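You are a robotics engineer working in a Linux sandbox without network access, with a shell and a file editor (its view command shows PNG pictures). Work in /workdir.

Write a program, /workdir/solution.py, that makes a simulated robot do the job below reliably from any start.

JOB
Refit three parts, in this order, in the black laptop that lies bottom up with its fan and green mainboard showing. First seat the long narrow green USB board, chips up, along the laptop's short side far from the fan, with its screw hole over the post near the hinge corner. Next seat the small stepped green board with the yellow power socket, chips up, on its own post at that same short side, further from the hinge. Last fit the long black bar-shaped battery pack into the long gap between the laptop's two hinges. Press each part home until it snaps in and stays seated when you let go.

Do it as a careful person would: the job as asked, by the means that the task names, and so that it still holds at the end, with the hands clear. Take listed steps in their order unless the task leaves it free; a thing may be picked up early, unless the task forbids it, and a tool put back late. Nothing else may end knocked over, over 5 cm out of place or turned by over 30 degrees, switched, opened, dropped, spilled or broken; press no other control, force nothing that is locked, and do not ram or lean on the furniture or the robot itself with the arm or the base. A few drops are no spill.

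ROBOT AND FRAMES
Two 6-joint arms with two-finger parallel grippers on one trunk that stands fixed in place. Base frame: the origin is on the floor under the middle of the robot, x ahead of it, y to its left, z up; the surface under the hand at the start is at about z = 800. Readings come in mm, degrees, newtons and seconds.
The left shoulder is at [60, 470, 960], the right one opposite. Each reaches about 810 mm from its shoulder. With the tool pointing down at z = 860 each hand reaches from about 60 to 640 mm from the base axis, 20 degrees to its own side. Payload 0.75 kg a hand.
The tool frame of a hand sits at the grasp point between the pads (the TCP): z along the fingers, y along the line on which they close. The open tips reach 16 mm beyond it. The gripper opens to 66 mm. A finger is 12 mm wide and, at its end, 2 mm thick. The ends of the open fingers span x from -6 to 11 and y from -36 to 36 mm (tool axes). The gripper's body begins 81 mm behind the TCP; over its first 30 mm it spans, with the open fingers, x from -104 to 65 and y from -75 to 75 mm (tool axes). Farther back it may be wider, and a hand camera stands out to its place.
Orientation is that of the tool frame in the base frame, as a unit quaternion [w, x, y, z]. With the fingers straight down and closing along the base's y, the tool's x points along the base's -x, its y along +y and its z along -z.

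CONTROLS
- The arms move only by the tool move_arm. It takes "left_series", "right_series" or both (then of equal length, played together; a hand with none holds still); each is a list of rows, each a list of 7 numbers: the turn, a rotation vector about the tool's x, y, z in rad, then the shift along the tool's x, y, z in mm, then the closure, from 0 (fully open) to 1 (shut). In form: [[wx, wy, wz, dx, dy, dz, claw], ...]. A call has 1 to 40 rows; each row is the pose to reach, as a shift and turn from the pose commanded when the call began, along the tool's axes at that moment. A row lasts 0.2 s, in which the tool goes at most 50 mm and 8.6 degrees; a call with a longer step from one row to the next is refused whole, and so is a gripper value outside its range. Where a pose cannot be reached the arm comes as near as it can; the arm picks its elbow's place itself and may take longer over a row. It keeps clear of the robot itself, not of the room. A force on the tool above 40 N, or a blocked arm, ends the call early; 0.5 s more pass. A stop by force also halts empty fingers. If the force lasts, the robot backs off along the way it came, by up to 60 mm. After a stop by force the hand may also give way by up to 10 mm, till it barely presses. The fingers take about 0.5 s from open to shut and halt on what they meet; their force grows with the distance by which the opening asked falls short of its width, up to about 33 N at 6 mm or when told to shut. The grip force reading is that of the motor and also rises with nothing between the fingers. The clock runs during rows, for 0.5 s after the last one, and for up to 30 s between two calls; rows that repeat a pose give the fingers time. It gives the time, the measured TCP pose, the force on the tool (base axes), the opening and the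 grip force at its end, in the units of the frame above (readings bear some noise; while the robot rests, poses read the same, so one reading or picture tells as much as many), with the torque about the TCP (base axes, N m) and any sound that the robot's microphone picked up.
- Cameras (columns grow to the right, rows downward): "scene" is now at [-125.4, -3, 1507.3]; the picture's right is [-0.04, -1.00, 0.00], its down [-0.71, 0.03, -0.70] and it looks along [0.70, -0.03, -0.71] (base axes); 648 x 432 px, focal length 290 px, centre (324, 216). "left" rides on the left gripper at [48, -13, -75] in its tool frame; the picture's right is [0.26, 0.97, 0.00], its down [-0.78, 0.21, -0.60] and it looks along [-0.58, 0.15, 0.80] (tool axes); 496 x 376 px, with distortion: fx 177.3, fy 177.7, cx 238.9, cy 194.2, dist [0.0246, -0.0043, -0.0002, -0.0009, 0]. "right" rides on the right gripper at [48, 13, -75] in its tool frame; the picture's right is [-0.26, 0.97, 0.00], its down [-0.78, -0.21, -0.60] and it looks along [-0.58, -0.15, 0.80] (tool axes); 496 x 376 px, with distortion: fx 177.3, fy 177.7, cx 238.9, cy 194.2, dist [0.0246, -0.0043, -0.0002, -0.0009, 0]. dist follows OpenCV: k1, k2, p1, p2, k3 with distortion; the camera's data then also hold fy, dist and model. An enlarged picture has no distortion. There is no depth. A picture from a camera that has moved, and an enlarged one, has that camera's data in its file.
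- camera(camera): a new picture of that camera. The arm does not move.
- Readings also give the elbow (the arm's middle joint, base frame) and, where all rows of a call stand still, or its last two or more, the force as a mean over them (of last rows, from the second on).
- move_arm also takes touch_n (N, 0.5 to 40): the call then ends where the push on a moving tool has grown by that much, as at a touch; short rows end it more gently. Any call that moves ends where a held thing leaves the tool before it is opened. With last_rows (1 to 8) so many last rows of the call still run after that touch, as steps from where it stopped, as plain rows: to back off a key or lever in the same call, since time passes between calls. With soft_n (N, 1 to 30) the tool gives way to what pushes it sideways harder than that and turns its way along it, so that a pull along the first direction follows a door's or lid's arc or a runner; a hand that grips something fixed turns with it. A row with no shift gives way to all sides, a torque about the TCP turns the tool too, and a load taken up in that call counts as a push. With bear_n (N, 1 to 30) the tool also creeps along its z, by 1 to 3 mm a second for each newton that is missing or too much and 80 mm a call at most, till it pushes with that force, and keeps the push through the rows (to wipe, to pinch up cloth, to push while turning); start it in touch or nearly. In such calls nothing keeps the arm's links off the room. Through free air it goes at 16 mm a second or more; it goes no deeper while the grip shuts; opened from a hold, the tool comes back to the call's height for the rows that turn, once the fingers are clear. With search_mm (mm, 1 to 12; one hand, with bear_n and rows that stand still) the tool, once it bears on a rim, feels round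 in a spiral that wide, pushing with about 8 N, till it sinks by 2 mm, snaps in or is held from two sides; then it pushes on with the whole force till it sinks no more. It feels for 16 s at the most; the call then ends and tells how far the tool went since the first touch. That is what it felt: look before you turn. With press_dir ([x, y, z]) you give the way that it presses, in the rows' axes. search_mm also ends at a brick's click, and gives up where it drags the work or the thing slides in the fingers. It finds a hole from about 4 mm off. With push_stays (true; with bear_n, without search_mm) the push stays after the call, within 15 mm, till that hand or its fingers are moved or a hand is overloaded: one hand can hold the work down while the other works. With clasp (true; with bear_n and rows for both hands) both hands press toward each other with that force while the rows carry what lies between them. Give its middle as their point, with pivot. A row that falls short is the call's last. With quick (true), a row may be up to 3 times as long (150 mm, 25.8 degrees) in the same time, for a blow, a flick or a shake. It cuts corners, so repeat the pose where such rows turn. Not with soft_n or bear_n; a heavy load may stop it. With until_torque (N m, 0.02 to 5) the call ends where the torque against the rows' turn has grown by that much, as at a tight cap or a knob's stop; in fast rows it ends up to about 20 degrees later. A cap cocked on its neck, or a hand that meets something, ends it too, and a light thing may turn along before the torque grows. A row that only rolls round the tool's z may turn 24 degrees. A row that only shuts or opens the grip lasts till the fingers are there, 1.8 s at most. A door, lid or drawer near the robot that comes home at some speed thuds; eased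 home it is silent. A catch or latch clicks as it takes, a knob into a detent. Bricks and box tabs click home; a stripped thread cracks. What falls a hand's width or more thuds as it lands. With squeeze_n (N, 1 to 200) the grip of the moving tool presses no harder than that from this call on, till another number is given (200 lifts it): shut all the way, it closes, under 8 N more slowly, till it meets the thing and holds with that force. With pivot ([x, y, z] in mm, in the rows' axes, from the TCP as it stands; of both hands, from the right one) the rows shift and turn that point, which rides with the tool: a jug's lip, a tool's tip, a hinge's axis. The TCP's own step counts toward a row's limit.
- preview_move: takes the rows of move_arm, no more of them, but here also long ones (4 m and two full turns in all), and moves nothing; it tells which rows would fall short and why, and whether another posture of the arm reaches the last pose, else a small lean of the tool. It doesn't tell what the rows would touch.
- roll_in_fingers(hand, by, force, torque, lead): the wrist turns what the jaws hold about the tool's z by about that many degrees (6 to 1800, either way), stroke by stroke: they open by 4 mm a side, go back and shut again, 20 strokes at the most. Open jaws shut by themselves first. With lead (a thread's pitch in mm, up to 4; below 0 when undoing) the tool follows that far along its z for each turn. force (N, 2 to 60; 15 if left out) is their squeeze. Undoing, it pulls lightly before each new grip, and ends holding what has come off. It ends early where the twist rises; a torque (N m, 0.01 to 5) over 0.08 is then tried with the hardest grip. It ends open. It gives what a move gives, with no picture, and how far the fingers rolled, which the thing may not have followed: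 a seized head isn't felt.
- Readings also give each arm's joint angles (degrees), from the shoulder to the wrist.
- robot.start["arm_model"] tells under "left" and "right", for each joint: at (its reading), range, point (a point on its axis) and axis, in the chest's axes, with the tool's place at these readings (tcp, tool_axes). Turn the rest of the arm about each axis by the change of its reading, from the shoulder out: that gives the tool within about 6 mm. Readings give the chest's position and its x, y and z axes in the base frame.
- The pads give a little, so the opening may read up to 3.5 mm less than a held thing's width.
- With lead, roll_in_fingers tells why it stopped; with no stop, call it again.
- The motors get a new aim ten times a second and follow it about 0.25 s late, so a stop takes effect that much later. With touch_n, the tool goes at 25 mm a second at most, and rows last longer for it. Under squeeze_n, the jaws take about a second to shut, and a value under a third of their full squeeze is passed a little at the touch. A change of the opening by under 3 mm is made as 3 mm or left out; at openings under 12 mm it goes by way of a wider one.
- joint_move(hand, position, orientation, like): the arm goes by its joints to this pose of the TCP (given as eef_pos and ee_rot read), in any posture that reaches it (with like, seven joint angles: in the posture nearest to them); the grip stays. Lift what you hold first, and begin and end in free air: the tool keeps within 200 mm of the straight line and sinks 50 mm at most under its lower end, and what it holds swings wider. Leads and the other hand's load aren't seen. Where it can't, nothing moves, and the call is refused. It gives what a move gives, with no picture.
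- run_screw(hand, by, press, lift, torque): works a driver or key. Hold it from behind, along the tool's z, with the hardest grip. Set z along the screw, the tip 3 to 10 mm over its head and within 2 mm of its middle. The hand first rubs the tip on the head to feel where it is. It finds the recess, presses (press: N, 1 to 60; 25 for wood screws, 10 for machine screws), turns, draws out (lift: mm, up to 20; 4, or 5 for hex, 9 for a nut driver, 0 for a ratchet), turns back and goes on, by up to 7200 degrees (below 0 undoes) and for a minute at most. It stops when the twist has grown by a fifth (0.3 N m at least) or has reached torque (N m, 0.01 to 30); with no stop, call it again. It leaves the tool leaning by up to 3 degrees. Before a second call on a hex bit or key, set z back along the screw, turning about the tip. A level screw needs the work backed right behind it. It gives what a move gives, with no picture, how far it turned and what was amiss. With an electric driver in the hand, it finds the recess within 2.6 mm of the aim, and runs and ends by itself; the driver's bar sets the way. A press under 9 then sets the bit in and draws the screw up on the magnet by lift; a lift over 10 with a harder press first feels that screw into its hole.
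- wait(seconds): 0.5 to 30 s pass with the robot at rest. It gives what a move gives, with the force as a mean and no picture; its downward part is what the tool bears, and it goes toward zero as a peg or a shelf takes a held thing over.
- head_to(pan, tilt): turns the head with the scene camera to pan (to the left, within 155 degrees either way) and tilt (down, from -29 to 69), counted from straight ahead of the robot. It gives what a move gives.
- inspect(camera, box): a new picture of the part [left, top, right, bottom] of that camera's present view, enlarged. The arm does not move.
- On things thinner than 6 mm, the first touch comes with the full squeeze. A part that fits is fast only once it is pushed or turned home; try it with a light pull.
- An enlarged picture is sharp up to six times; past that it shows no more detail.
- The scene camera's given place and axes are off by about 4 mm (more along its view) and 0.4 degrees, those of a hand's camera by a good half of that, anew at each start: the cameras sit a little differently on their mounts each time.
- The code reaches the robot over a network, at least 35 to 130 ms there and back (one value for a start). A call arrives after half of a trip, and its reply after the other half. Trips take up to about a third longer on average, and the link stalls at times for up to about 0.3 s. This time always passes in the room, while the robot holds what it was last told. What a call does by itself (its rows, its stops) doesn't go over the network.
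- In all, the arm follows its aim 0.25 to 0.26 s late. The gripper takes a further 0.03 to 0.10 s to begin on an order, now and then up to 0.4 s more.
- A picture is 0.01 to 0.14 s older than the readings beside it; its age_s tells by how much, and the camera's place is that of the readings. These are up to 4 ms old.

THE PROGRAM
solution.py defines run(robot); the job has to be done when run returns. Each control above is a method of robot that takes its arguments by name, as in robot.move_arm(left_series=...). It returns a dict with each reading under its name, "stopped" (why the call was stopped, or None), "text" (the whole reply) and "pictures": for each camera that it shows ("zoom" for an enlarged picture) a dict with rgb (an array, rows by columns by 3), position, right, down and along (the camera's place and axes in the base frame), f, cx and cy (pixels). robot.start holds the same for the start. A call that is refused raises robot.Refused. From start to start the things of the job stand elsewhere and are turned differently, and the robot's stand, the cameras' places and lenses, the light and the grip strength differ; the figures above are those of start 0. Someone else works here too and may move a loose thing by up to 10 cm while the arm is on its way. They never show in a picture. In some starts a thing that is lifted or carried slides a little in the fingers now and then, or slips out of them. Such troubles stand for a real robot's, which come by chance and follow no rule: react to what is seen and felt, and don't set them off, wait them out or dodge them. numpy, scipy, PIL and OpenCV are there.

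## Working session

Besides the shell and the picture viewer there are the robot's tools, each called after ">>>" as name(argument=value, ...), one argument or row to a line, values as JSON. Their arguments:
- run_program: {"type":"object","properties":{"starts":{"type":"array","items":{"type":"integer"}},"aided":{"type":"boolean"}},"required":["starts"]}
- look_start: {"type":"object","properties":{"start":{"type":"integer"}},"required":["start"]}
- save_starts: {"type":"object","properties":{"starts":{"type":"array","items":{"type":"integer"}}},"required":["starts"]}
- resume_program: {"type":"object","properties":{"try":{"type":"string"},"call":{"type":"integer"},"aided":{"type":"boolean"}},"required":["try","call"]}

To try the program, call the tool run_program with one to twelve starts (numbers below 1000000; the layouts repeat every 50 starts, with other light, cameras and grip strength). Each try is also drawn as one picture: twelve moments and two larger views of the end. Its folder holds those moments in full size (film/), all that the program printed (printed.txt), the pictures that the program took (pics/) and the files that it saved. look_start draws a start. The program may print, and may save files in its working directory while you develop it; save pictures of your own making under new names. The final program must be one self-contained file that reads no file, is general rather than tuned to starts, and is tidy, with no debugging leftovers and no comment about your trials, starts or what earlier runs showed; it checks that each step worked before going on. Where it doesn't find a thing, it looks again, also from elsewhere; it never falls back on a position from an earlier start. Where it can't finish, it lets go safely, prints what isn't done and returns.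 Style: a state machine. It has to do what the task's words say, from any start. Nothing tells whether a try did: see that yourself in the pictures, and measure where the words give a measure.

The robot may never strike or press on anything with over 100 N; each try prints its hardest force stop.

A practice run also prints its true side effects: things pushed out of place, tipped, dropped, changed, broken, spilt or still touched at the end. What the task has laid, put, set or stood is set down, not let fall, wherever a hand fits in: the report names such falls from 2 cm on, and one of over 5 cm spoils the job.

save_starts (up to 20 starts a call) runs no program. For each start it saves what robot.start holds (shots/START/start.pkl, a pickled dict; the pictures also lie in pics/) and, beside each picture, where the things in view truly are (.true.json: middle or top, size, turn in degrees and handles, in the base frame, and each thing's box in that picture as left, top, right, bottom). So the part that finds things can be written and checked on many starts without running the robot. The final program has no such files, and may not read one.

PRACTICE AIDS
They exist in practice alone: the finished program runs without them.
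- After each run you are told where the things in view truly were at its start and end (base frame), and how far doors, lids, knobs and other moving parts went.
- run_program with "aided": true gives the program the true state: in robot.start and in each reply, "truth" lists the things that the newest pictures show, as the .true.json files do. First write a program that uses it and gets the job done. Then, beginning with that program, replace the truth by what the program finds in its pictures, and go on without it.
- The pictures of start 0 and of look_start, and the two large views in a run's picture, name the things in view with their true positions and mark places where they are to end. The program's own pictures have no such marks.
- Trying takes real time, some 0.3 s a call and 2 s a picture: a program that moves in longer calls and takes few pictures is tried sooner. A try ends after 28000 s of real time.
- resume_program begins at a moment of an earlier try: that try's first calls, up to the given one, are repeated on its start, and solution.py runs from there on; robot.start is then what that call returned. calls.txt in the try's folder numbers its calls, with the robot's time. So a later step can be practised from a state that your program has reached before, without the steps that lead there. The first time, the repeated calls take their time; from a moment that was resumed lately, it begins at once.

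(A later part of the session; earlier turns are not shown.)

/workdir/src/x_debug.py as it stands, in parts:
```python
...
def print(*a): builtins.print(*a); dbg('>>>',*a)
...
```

>>> run_program(
  starts=[800,803,807,815,819,822,824,828,831,834,838,842],
)

```text
start 800: the program ran to its end; ended at 382 s after 288 calls; force stops 0; side effects: none; picture: runs/097_start800/film.png
truly, at the start (base frame, mm): opened laptop middle [495.0, 77.0, 814.0], turned -91.0 degrees; usb board middle [460.0, -199.0, 803.0], turned -90.0 degrees; laptop battery pack middle [333.0, 100.0, 809.0], turned -90.0 degrees; power jack board middle [579.0, -192.0, 803.0], turned -90.0 degrees; black aerial lead middle [493.0, -22.0, 811.0]; grey aerial lead middle [498.0, -24.0, 811.0]; cooling fan middle [464.0, 189.0, 814.0], turned to -0.0 degrees (shut 0.0, open 360.0); laptop lid middle [504.0, 77.0, 803.0], turned to -0.0 degrees (shut 0.0, open 135.0); wireless card middle [662.0, -348.0, 801.0], turned -78.0 degrees; clock battery middle [550.0, 240.0, 819.0], turned -91.0 degrees
truly, at the end (base frame, mm): opened laptop middle [495.0, 77.0, 814.0], turned -91.0 degrees; clock battery middle [550.0, 240.0, 819.0], turned -91.0 degrees; cooling fan middle [464.0, 189.0, 814.0], turned to 0.0 degrees (shut 0.0, open 360.0); wireless card middle [662.0, -348.0, 801.0], turned -78.0 degrees; usb board middle [436.0, -73.0, 815.0], turned -91.0 degrees; power jack board middle [515.0, -77.0, 814.0], turned -91.0 degrees; nylon spudger middle [607.0, 620.0, 802.0], turned -89.0 degrees; grey aerial lead middle [498.0, -24.0, 811.0]; laptop battery pack middle [394.0, 79.0, 816.0], turned -91.0 degrees; black aerial lead middle [492.0, -22.0, 811.0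]; dust brush middle [635.0, 625.0, 808.0], turned -86.0 degrees; laptop lid middle [503.0, 77.0, 803.0], turned to -0.0 degrees (shut 0.0, open 135.0); red tester screwdriver middle [801.0, -438.0, 811.0], turned -123.0 degrees
truly, parts that move: cooling fan turns from 0 (shut) to 360 (open) degrees: -0 at the start, -0 to -0 on the way, 0 at the end; laptop lid turns from 0 (shut) to 135 (open) degrees: -0 at the start, -0 to -0 on the way, -0 at the end; right top drawer slides from 0 (shut) to 340 (open) mm: 0 at the start, 0 to 0 on the way, 0 at the end; middle top drawer slides from 0 (shut) to 340 (open) mm: 0 at the start, 0 to 0 on the way, 0 at the end
carry: the right arm was stopped: stopped in row 7 (right hand): the held thing left the tool; the commanded pose is now the measured one
grasp: the fingers missed the power socket board
All three parts are seated.

start 803: the program ran to its end; ended at 270 s after 212 calls; force stops 0; side effects: none; picture: runs/097_start803/film.png
truly, at the start (base frame, mm): opened laptop middle [534.0, 197.0, 814.0], turned -93.0 degrees; cooling fan middle [506.0, 310.0, 814.0], turned to -0.0 degrees (shut 0.0, open 360.0); usb board middle [460.0, -99.0, 803.0], turned -90.0 degrees; clock battery middle [593.0, 358.0, 819.0], turned -93.0 degrees; laptop lid middle [542.0, 197.0, 803.0], turned to -0.0 degrees (shut 0.0, open 135.0); laptop battery pack middle [333.0, 200.0, 809.0], turned -90.0 degrees; black aerial lead middle [529.0, 98.0, 811.0]; grey aerial lead middle [535.0, 96.0, 811.0]; power jack board middle [579.0, -92.0, 803.0], turned -90.0 degrees; wireless card middle [662.0, -248.0, 801.0], turned -78.0 degrees
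truly, at the end (base frame, mm): opened laptop middle [534.0, 197.0, 814.0], turned -93.0 degrees; cooling fan middle [506.0, 310.0, 814.0], turned to -0.0 degrees (shut 0.0, open 360.0); clock battery middle [593.0, 358.0, 819.0], turned -93.0 degrees; laptop battery pack middle [433.0, 202.0, 816.0], turned -92.0 degrees; laptop lid middle [542.0, 197.0, 803.0], turned to -0.0 degrees (shut 0.0, open 135.0); wireless card middle [662.0, -248.0, 801.0], turned -78.0 degrees; black aerial lead middle [529.0, 98.0, 811.0]; grey aerial lead middle [534.0, 96.0, 811.0]; usb board middle [472.0, 49.0, 815.0], turned -93.0 degrees; power jack board middle [550.0, 42.0, 814.0], turned -93.0 degrees; red tester screwdriver middle [801.0, -338.0, 811.0], turned -123.0 degrees
truly, parts that move: cooling fan turns from 0 (shut) to 360 (open) degrees: -0 at the start, -0 to -0 on the way, -0 at the end; laptop lid turns from 0 (shut) to 135 (open) degrees: -0 at the start, -0 to -0 on the way, -0 at the end; right top drawer slides from 0 (shut) to 340 (open) mm: 0 at the start, 0 to 0 on the way, 0 at the end
All three parts are seated.

start 807: the program ran to its end; ended at 235 s after 200 calls; force stops 0; side effects: none; picture: runs/097_start807/film.png
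truly, at the start (base frame, mm): opened laptop middle [513.0, 98.0, 814.0], turned -93.0 degrees; laptop battery pack middle [333.0, 150.0, 809.0], turned -90.0 degrees; cooling fan middle [486.0, 211.0, 814.0], turned to -0.0 degrees (shut 0.0, open 360.0); laptop lid middle [522.0, 97.0, 803.0], turned to -0.0 degrees (shut 0.0, open 135.0); usb board middle [460.0, -149.0, 803.0], turned -90.0 degrees; clock battery middle [574.0, 259.0, 819.0], turned -93.0 degrees; power jack board middle [578.0, -142.0, 803.0], turned -90.0 degrees
truly, at the end (base frame, mm): opened laptop middle [513.0, 98.0, 814.0], turned -93.0 degrees; cooling fan middle [486.0, 211.0, 814.0], turned to -0.0 degrees (shut 0.0, open 360.0); clock battery middle [574.0, 259.0, 819.0], turned -93.0 degrees; wireless card middle [662.0, -298.0, 801.0], turned -78.0 degrees; usb board middle [450.0, -50.0, 815.0], turned -93.0 degrees; power jack board middle [528.0, -57.0, 814.0], turned -94.0 degrees; laptop battery pack middle [413.0, 104.0, 816.0], turned -93.0 degrees; laptop lid middle [521.0, 98.0, 803.0], turned to -0.0 degrees (shut 0.0, open 135.0); nylon spudger middle [607.0, 669.0, 802.0], turned -89.0 degrees; red tester screwdriver middle [800.0, -388.0, 811.0], turned -123.0 degrees; dust brush middle [635.0, 675.0, 808.0], turned -86.0 degrees
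truly, parts that move: cooling fan turns from 0 (shut) to 360 (open) degrees: -0 at the start, -0 to -0 on the way, -0 at the end; laptop lid turns from 0 (shut) to 135 (open) degrees: -0 at the start, -0 to -0 on the way, -0 at the end; right top drawer slides from 0 (shut) to 340 (open) mm: 0 at the start, 0 to 0 on the way, 0 at the end
All three parts are seated.

start 815: the program ran to its end; ended at 272 s after 220 calls; force stops 0; side effects: none; picture: runs/097_start815/film.png
truly, at the start (base frame, mm): opened laptop middle [491.0, 102.0, 814.0], turned -91.0 degrees; laptop battery pack middle [333.0, 150.0, 809.0], turned -90.0 degrees; cooling fan middle [460.0, 214.0, 814.0], turned to -0.0 degrees (shut 0.0, open 360.0); laptop lid middle [500.0, 102.0, 803.0], turned to -0.0 degrees (shut 0.0, open 135.0); grey aerial lead middle [494.0, 0.0, 811.0]; usb board middle [460.0, -149.0, 803.0], turned -90.0 degrees; clock battery middle [546.0, 265.0, 819.0], turned -91.0 degrees; power jack board middle [578.0, -142.0, 803.0], turned -90.0 degrees
truly, at the end (base frame, mm): opened laptop middle [490.0, 102.0, 814.0], turned -91.0 degrees; clock battery middle [546.0, 265.0, 819.0], turned -91.0 degrees; cooling fan middle [460.0, 215.0, 814.0], turned to 0.0 degrees (shut 0.0, open 360.0); wireless card middle [662.0, -298.0, 801.0], turned -78.0 degrees; usb board middle [432.0, -48.0, 815.0], turned -91.0 degrees; power jack board middle [511.0, -52.0, 814.0], turned -93.0 degrees; laptop battery pack middle [390.0, 105.0, 816.0], turned -91.0 degrees; laptop lid middle [499.0, 102.0, 803.0], turned to -0.0 degrees (shut 0.0, open 135.0); nylon spudger middle [607.0, 669.0, 802.0], turned -89.0 degrees; red tester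 screwdriver middle [800.0, -388.0, 811.0], turned -123.0 degrees
truly, parts that move: cooling fan turns from 0 (shut) to 360 (open) degrees: -0 at the start, -0 to -0 on the way, 0 at the end; laptop lid turns from 0 (shut) to 135 (open) degrees: -0 at the start, -0 to -0 on the way, -0 at the end; right top drawer slides from 0 (shut) to 340 (open) mm: 0 at the start, 0 to 0 on the way, 0 at the end
carry: the right arm was stopped: stopped in row 7 (right hand): the held thing left the tool; the commanded pose is now the measured one
All three parts are seated.

start 819: the program ran to its end; ended at 238 s after 193 calls; force stops 0; side effects: none; picture: runs/097_start819/film.png
truly, at the start (base frame, mm): opened laptop middle [480.0, 135.0, 814.0], turned -79.0 degrees; cooling fan middle [427.0, 238.0, 814.0], turned to -0.0 degrees (shut 0.0, open 360.0); laptop battery pack middle [283.0, 200.0, 809.0], turned -90.0 degrees; laptop lid middle [488.0, 137.0, 803.0], turned to -0.0 degrees (shut 0.0, open 135.0); clock battery middle [501.0, 306.0, 819.0], turned -79.0 degrees; usb board middle [410.0, -99.0, 803.0], turned -90.0 degrees; power jack board middle [529.0, -92.0, 803.0], turned -90.0 degrees
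truly, at the end (base frame, mm): opened laptop middle [479.0, 135.0, 814.0], turned -79.0 degrees; clock battery middle [501.0, 306.0, 819.0], turned -79.0 degrees; cooling fan middle [427.0, 239.0, 814.0], turned to 0.0 degrees (shut 0.0, open 360.0); wireless card middle [612.0, -248.0, 801.0], turned -78.0 degrees; laptop lid middle [488.0, 137.0, 803.0], turned to -0.0 degrees (shut 0.0, open 135.0); laptop battery pack middle [381.0, 117.0, 816.0], turned -79.0 degrees; usb board middle [453.0, -23.0, 815.0], turned -79.0 degrees; red tester screwdriver middle [751.0, -338.0, 811.0], turned -123.0 degrees; power jack board middle [531.0, -11.0, 814.0], turned -79.0 degrees; nylon spudger middle [557.0, 720.0, 802.0], turned -89.0 degrees; bottom cover middle [794.0, 531.0, 843.0], turned -165.0 degrees; old laptop middle [781.0, 579.0, 823.0], turned -85.0 degrees; dust brush middle [585.0, 725.0, 808.0], turned -86.0 degrees
truly, parts that move: cooling fan turns from 0 (shut) to 360 (open) degrees: -0 at the start, -0 to -0 on the way, 0 at the end; laptop lid turns from 0 (shut) to 135 (open) degrees: -0 at the start, -0 to -0 on the way, -0 at the end; right top drawer slides from 0 (shut) to 340 (open) mm: 0 at the start, 0 to 0 on the way, 0 at the end; middle top drawer slides from 0 (shut) to 340 (open) mm: 0 at the start, 0 to 0 on the way, 0 at the end
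All three parts are seated.

start 822: the program ran to its end; ended at 210 s after 177 calls; force stops 0; side effects: none; picture: runs/097_start822/film.png
truly, at the start (base frame, mm): opened laptop middle [439.0, 77.0, 814.0], turned -88.0 degrees; laptop battery pack middle [283.0, 150.0, 809.0], turned -90.0 degrees; usb board middle [410.0, -149.0, 803.0], turned -90.0 degrees; cooling fan middle [401.0, 187.0, 814.0], turned to -0.0 degrees (shut 0.0, open 360.0); laptop lid middle [448.0, 77.0, 803.0], turned to -0.0 degrees (shut 0.0, open 135.0); power jack board middle [528.0, -142.0, 803.0], turned -90.0 degrees; clock battery middle [484.0, 243.0, 819.0], turned -88.0 degrees; wireless card middle [612.0, -298.0, 801.0], turned -78.0 degrees
truly, at the end (base frame, mm): opened laptop middle [439.0, 77.0, 814.0], turned -88.0 degrees; clock battery middle [484.0, 243.0, 819.0], turned -88.0 degrees; wireless card middle [612.0, -298.0, 801.0], turned -78.0 degrees; cooling fan middle [401.0, 187.0, 814.0], turned to 0.0 degrees (shut 0.0, open 360.0); power jack board middle [469.0, -75.0, 814.0], turned -87.0 degrees; usb board middle [390.0, -76.0, 815.0], turned -87.0 degrees; red tester screwdriver middle [750.0, -388.0, 811.0], turned -123.0 degrees; laptop lid middle [447.0, 78.0, 803.0], turned to -0.0 degrees (shut 0.0, open 135.0); nylon spudger middle [557.0, 669.0, 802.0], turned -89.0 degrees; laptop battery pack middle [339.0, 73.0, 816.0], turned -87.0 degrees; dust brush middle [585.0, 675.0, 808.0], turned -86.0 degrees; bottom cover middle [794.0, 481.0, 843.0], turned -165.0 degrees; old laptop middle [781.0, 529.0, 823.0], turned -85.0 degrees; old laptop lid middle [780.0, 529.0, 804.0], turned to -0.0 degrees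 (shut 0.0, open 130.0)
truly, parts that move: cooling fan turns from 0 (shut) to 360 (open) degrees: -0 at the start, -0 to -0 on the way, 0 at the end; laptop lid turns from 0 (shut) to 135 (open) degrees: -0 at the start, -0 to -0 on the way, -0 at the end; old laptop lid turns from 0 (shut) to 130 (open) degrees: -0 at the start, -0 to -0 on the way, -0 at the end; right top drawer slides from 0 (shut) to 340 (open) mm: 0 at the start, 0 to 0 on the way, 0 at the end
All three parts are seated.

start 824: the program ran to its end; ended at 235 s after 192 calls; force stops 0; side effects: none; picture: runs/097_start824/film.png
truly, at the start (base frame, mm): opened laptop middle [472.0, 98.0, 814.0], turned -91.0 degrees; laptop battery pack middle [283.0, 150.0, 809.0], turned -90.0 degrees; usb board middle [410.0, -149.0, 803.0], turned -90.0 degrees; cooling fan middle [441.0, 210.0, 814.0], turned to -0.0 degrees (shut 0.0, open 360.0); laptop lid middle [481.0, 98.0, 803.0], turned to -0.0 degrees (shut 0.0, open 135.0); power jack board middle [528.0, -142.0, 803.0], turned -90.0 degrees; clock battery middle [526.0, 261.0, 819.0], turned -91.0 degrees; wireless card middle [612.0, -298.0, 801.0], turned -78.0 degrees
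truly, at the end (base frame, mm): opened laptop middle [472.0, 98.0, 814.0], turned -91.0 degrees; clock battery middle [526.0, 261.0, 819.0], turned -91.0 degrees; cooling fan middle [441.0, 210.0, 814.0], turned to 0.0 degrees (shut 0.0, open 360.0); wireless card middle [612.0, -298.0, 801.0], turned -78.0 degrees; usb board middle [415.0, -52.0, 815.0], turned -91.0 degrees; power jack board middle [493.0, -56.0, 814.0], turned -90.0 degrees; laptop battery pack middle [372.0, 99.0, 816.0], turned -90.0 degrees; laptop lid middle [480.0, 98.0, 803.0], turned to -0.0 degrees (shut 0.0, open 135.0); red tester screwdriver middle [750.0, -388.0, 811.0], turned -123.0 degrees; nylon spudger middle [557.0, 669.0, 802.0], turned -89.0 degrees; dust brush middle [585.0, 675.0, 808.0], turned -86.0 degrees; bottom cover middle [794.0, 481.0, 843.0], turned -165.0 degrees; old laptop middle [781.0, 529.0, 823.0], turned -85.0 degrees
truly, parts that move: cooling fan turns from 0 (shut) to 360 (open) degrees: -0 at the start, -0 to -0 on the way, 0 at the end; laptop lid turns from 0 (shut) to 135 (open) degrees: -0 at the start, -0 to -0 on the way, -0 at the end; right top drawer slides from 0 (shut) to 340 (open) mm: 0 at the start, 0 to 0 on the way, 0 at the end
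carry: the left arm was stopped: stopped in row 3 (left hand): the held thing left the tool; the commanded pose is now the measured one
All three parts are seated.

start 828: the program ran to its end; ended at 218 s after 180 calls; force stops 0; side effects: none; picture: runs/097_start828/film.png
truly, at the start (base frame, mm): opened laptop middle [541.0, 31.0, 814.0], turned -85.0 degrees; laptop battery pack middle [333.0, 100.0, 809.0], turned -90.0 degrees; cooling fan middle [498.0, 139.0, 814.0], turned to -0.0 degrees (shut 0.0, open 360.0); usb board middle [460.0, -199.0, 803.0], turned -90.0 degrees; laptop lid middle [549.0, 32.0, 803.0], turned to -0.0 degrees (shut 0.0, open 135.0); clock battery middle [578.0, 199.0, 819.0], turned -85.0 degrees; black aerial lead middle [550.0, -67.0, 811.0]; grey aerial lead middle [556.0, -69.0, 811.0]; power jack board middle [579.0, -192.0, 803.0], turned -90.0 degrees
truly, at the end (base frame, mm): opened laptop middle [540.0, 32.0, 814.0], turned -85.0 degrees; usb board middle [499.0, -124.0, 815.0], turned -85.0 degrees; clock battery middle [577.0, 200.0, 819.0], turned -85.0 degrees; wireless card middle [662.0, -348.0, 801.0], turned -78.0 degrees; power jack board middle [577.0, -119.0, 814.0], turned -84.0 degrees; cooling fan middle [497.0, 140.0, 814.0], turned to 0.0 degrees (shut 0.0, open 360.0); nylon spudger middle [607.0, 620.0, 802.0], turned -89.0 degrees; dust brush middle [635.0, 625.0, 808.0], turned -86.0 degrees; laptop battery pack middle [440.0, 23.0, 816.0], turned -85.0 degrees; red tester screwdriver middle [801.0, -438.0, 811.0], turned -123.0 degrees; laptop lid middle [548.0, 33.0, 803.0], turned to -0.0 degrees (shut 0.0, open 135.0)
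truly, parts that move: cooling fan turns from 0 (shut) to 360 (open) degrees: -0 at the start, -0 to -0 on the way, 0 at the end; laptop lid turns from 0 (shut) to 135 (open) degrees: -0 at the start, -0 to -0 on the way, -0 at the end; right top drawer slides from 0 (shut) to 340 (open) mm: 0 at the start, 0 to 0 on the way, 0 at the end
All three parts are seated.

start 831: the program ran to its end; ended at 211 s after 172 calls; force stops 0; side effects: none; picture: runs/097_start831/film.png
truly, at the start (base frame, mm): opened laptop middle [567.0, 103.0, 814.0], turned -86.0 degrees; laptop battery pack middle [383.0, 100.0, 809.0], turned -90.0 degrees; usb board middle [510.0, -199.0, 803.0], turned -90.0 degrees; cooling fan middle [527.0, 212.0, 814.0], turned to -0.0 degrees (shut 0.0, open 360.0); laptop lid middle [575.0, 104.0, 803.0], turned to -0.0 degrees (shut 0.0, open 135.0); black aerial lead middle [573.0, 4.0, 811.0]; grey aerial lead middle [579.0, 2.0, 811.0]; power jack board middle [629.0, -192.0, 803.0], turned -90.0 degrees; clock battery middle [608.0, 270.0, 819.0], turned -86.0 degrees
truly, at the end (base frame, mm): opened laptop middle [566.0, 103.0, 814.0], turned -86.0 degrees; cooling fan middle [526.0, 212.0, 814.0], turned to -0.0 degrees (shut 0.0, open 360.0); clock battery middle [608.0, 270.0, 819.0], turned -86.0 degrees; wireless card middle [712.0, -348.0, 801.0], turned -78.0 degrees; usb board middle [521.0, -51.0, 815.0], turned -86.0 degrees; laptop battery pack middle [466.0, 97.0, 816.0], turned -86.0 degrees; power jack board middle [600.0, -49.0, 814.0], turned -87.0 degrees; laptop lid middle [575.0, 104.0, 803.0], turned to -0.0 degrees (shut 0.0, open 135.0); nylon spudger middle [657.0, 620.0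, 802.0], turned -89.0 degrees; dust brush middle [685.0, 625.0, 808.0], turned -86.0 degrees; black aerial lead middle [573.0, 5.0, 811.0]; grey aerial lead middle [578.0, 2.0, 811.0]
truly, parts that move: cooling fan turns from 0 (shut) to 360 (open) degrees: -0 at the start, -0 to -0 on the way, -0 at the end; laptop lid turns from 0 (shut) to 135 (open) degrees: -0 at the start, -0 to -0 on the way, -0 at the end; right top drawer slides from 0 (shut) to 340 (open) mm: 0 at the start, 0 to 0 on the way, 0 at the end
All three parts are seated.

start 834: the program ran to its end; ended at 211 s after 168 calls; force stops 0; side effects: none; picture: runs/097_start834/film.png
truly, at the start (base frame, mm): opened laptop middle [518.0, 33.0, 814.0], turned -85.0 degrees; laptop battery pack middle [333.0, 100.0, 809.0], turned -90.0 degrees; cooling fan middle [476.0, 141.0, 814.0], turned to -0.0 degrees (shut 0.0, open 360.0); usb board middle [460.0, -199.0, 803.0], turned -90.0 degrees; laptop lid middle [526.0, 34.0, 803.0], turned to -0.0 degrees (shut 0.0, open 135.0); grey aerial lead middle [532.0, -68.0, 811.0]; clock battery middle [556.0, 200.0, 819.0], turned -85.0 degrees; power jack board middle [578.0, -192.0, 803.0], turned -90.0 degrees
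truly, at the end (base frame, mm): opened laptop middle [517.0, 34.0, 814.0], turned -85.0 degrees; usb board middle [474.0, -122.0, 815.0], turned -85.0 degrees; clock battery middle [556.0, 201.0, 819.0], turned -85.0 degrees; power jack board middle [553.0, -118.0, 814.0], turned -84.0 degrees; wireless card middle [662.0, -348.0, 801.0], turned -78.0 degrees; cooling fan middle [475.0, 142.0, 814.0], turned to 0.0 degrees (shut 0.0, open 360.0); nylon spudger middle [607.0, 619.0, 802.0], turned -89.0 degrees; dust brush middle [635.0, 625.0, 808.0], turned -86.0 degrees; laptop battery pack middle [417.0, 26.0, 816.0], turned -85.0 degrees; laptop lid middle [526.0, 34.0, 803.0], turned to -0.0 degrees (shut 0.0, open 135.0); red tester screwdriver middle [800.0, -438.0, 811.0], turned -123.0 degrees
truly, parts that move: cooling fan turns from 0 (shut) to 360 (open) degrees: -0 at the start, -0 to -0 on the way, 0 at the end; laptop lid turns from 0 (shut) to 135 (open) degrees: -0 at the start, -0 to -0 on the way, -0 at the end; right top drawer slides from 0 (shut) to 340 (open) mm: 0 at the start, 0 to 0 on the way, 0 at the end
All three parts are seated.

start 838: the program ran to its end; ended at 295 s after 234 calls; force stops 0; side effects: none; picture: runs/097_start838/film.png
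truly, at the start (base frame, mm): opened laptop middle [563.0, 99.0, 814.0], turned -86.0 degrees; laptop battery pack middle [383.0, 150.0, 809.0], turned -90.0 degrees; usb board middle [510.0, -149.0, 803.0], turned -90.0 degrees; cooling fan middle [523.0, 208.0, 814.0], turned to -0.0 degrees (shut 0.0, open 360.0); grey aerial lead middle [575.0, -2.0, 811.0]; laptop lid middle [571.0, 100.0, 803.0], turned to -0.0 degrees (shut 0.0, open 135.0); power jack board middle [629.0, -142.0, 803.0], turned -90.0 degrees
truly, at the end (base frame, mm): opened laptop middle [563.0, 99.0, 814.0], turned -87.0 degrees; cooling fan middle [523.0, 208.0, 814.0], turned to 0.0 degrees (shut 0.0, open 360.0); clock battery middle [605.0, 266.0, 819.0], turned -87.0 degrees; usb board middle [517.0, -55.0, 815.0], turned -86.0 degrees; laptop battery pack middle [463.0, 93.0, 816.0], turned -86.0 degrees; wireless card middle [712.0, -298.0, 801.0], turned -78.0 degrees; power jack board middle [596.0, -53.0, 814.0], turned -86.0 degrees; laptop lid middle [571.0, 100.0, 803.0], turned to -0.0 degrees (shut 0.0, open 135.0); nylon spudger middle [657.0, 670.0, 802.0], turned -89.0 degrees
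truly, parts that move: cooling fan turns from 0 (shut) to 360 (open) degrees: -0 at the start, -0 to -0 on the way, 0 at the end; laptop lid turns from 0 (shut) to 135 (open) degrees: -0 at the start, -0 to -0 on the way, -0 at the end; right top drawer slides from 0 (shut) to 340 (open) mm: 0 at the start, 0 to 0 on the way, 0 at the end
grasp: the fingers missed the power socket board
All three parts are seated.

start 842: the program ran to its end; ended at 214 s after 186 calls; force stops 0; side effects: none; picture: runs/097_start842/film.png
truly, at the start (base frame, mm): opened laptop middle [460.0, 162.0, 814.0], turned -82.0 degrees; usb board middle [410.0, -149.0, 803.0], turned -90.0 degrees; laptop battery pack middle [283.0, 150.0, 809.0], turned -90.0 degrees; power jack board middle [528.0, -142.0, 803.0], turned -90.0 degrees; cooling fan middle [411.0, 267.0, 814.0], turned to -0.0 degrees (shut 0.0, open 360.0); black aerial lead middle [474.0, 64.0, 811.0]; laptop lid middle [468.0, 163.0, 803.0], turned to -0.0 degrees (shut 0.0, open 135.0); wireless card middle [612.0, -298.0, 801.0], turned -78.0 degrees; clock battery middle [487.0, 332.0, 819.0], turned -82.0 degrees
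truly, at the end (base frame, mm): opened laptop middle [459.0, 162.0, 814.0], turned -82.0 degrees; clock battery middle [487.0, 332.0, 819.0], turned -82.0 degrees; cooling fan middle [410.0, 268.0, 814.0], turned to 0.0 degrees (shut 0.0, open 360.0); wireless card middle [612.0, -298.0, 801.0], turned -78.0 degrees; laptop lid middle [468.0, 164.0, 803.0], turned to -0.0 degrees (shut 0.0, open 135.0); laptop battery pack middle [360.0, 148.0, 816.0], turned -81.0 degrees; red tester screwdriver middle [750.0, -388.0, 811.0], turned -123.0 degrees; black aerial lead middle [473.0, 64.0, 811.0]; usb board middle [427.0, 5.0, 815.0], turned -82.0 degrees; power jack board middle [505.0, 14.0, 814.0], turned -81.0 degrees; nylon spudger middle [557.0, 669.0, 802.0], turned -89.0 degrees; dust brush middle [585.0, 675.0, 808.0], turned -86.0 degrees; bottom cover middle [794.0, 481.0, 843.0], turned -165.0 degrees; old laptop middle [781.0, 529.0, 823.0], turned -85.0 degrees
truly, parts that move: cooling fan turns from 0 (shut) to 360 (open) degrees: -0 at the start, -0 to -0 on the way, 0 at the end; laptop lid turns from 0 (shut) to 135 (open) degrees: -0 at the start, -0 to -0 on the way, -0 at the end; right top drawer slides from 0 (shut) to 340 (open) mm: 0 at the start, 0 to 0 on the way, 0 at the end
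All three parts are seated.
```

```bash
cd /workdir; python3 - <<'E'
import numpy as np
D={800:((495,77,-91),(436,-73),(515,-77),(394,79)),803:((534,197,-93),(472,49),(550,42),(433,202)),807:((513,98,-93),(450,-50),(528,-57),(413,104)),
815:((490,102,-91),(432,-48),(511,-52),(390,105)),819:((479,135,-79),(453,-23),(531,-11),(381,117)),822:((439,77,-88),(390,-76),(469,-75),(339,73)),
824:((472,98,-91),(415,-52),(493,-56),(372,99)),828:((540,32,-85),(499,-124),(577,-119),(440,23)),831:((566,103,-86),(521,-51),(600,-49),(466,97)),
834:((517,34,-85),(474,-122),(553,-118),(417,26)),838:((563,99,-86.5),(517,-55),(596,-53),(463,93)),842:((459,162,-82),(427,5),(505,14),(360,148))}
R=[]
for k,(L,*P) in D.items():
    a=np.radians(L[2]+90); M=np.array([[np.cos(a),np.sin(a)],[-np.sin(a),np.cos(a)]])
    R.append([M@(np.array(p)-L[:2]) for p in P])
R=np.array(R); print(R.mean(0).round(1)); print('max dev',np.linalg.norm(R-R.mean(0),axis=2).max(0).round(1))
from PIL import Image, ImageDraw
import glob
W=Image.new('RGB',(4*330,3*230))
for i,k in enumerate(D):
    f=sorted(glob.glob('runs/097_start%d/film/*.png'%k))[-1]; im=Image.open(f).convert('RGB')
    g=np.asarray(im).astype(int); m=(g[...,1]>g[...,0]+12)&(g[...,1]>g[...,2]+12); m[:130]=0; m[:,:200]=0; m[260:]=0
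    ys,xs=np.nonzero(m); cx,cy=int(np.median(xs))+12,int(np.median(ys))
    c=im.crop((cx-82,cy-57,cx+83,cy+58)).resize((330,230),Image.LANCZOS); ImageDraw.Draw(c).text((4,4),str(k),fill=(255,0,255))
    W.paste(c,(i%4*330,i//4*230))
W.save('pics/ends097.png')
E
cmp solution.py runs/097_start800/solution.py && echo "solution.py is the tested file"
```

```text
[[ -55.1 -151. ]
 [  23.6 -153.7]
 [-100.3    0.3]]
max dev [1.5 1.5 1. ]
solution.py is the tested file
```

View /workdir/pics/ends097.png

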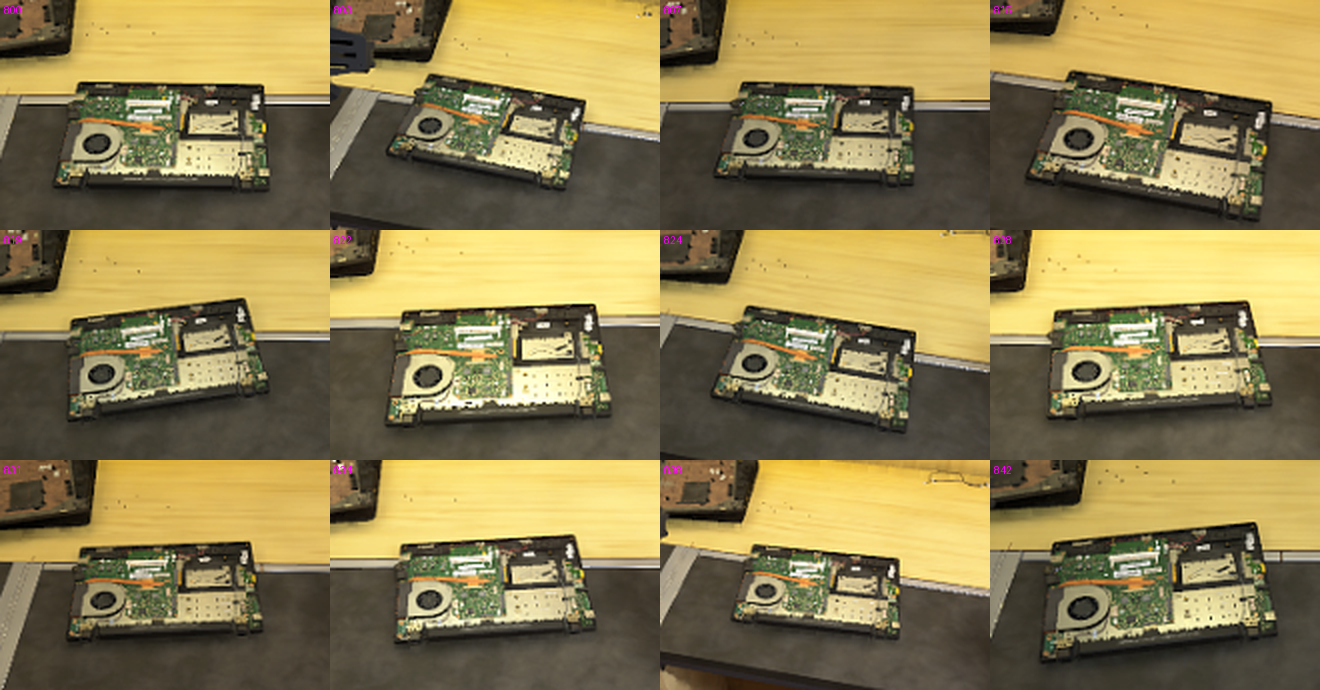

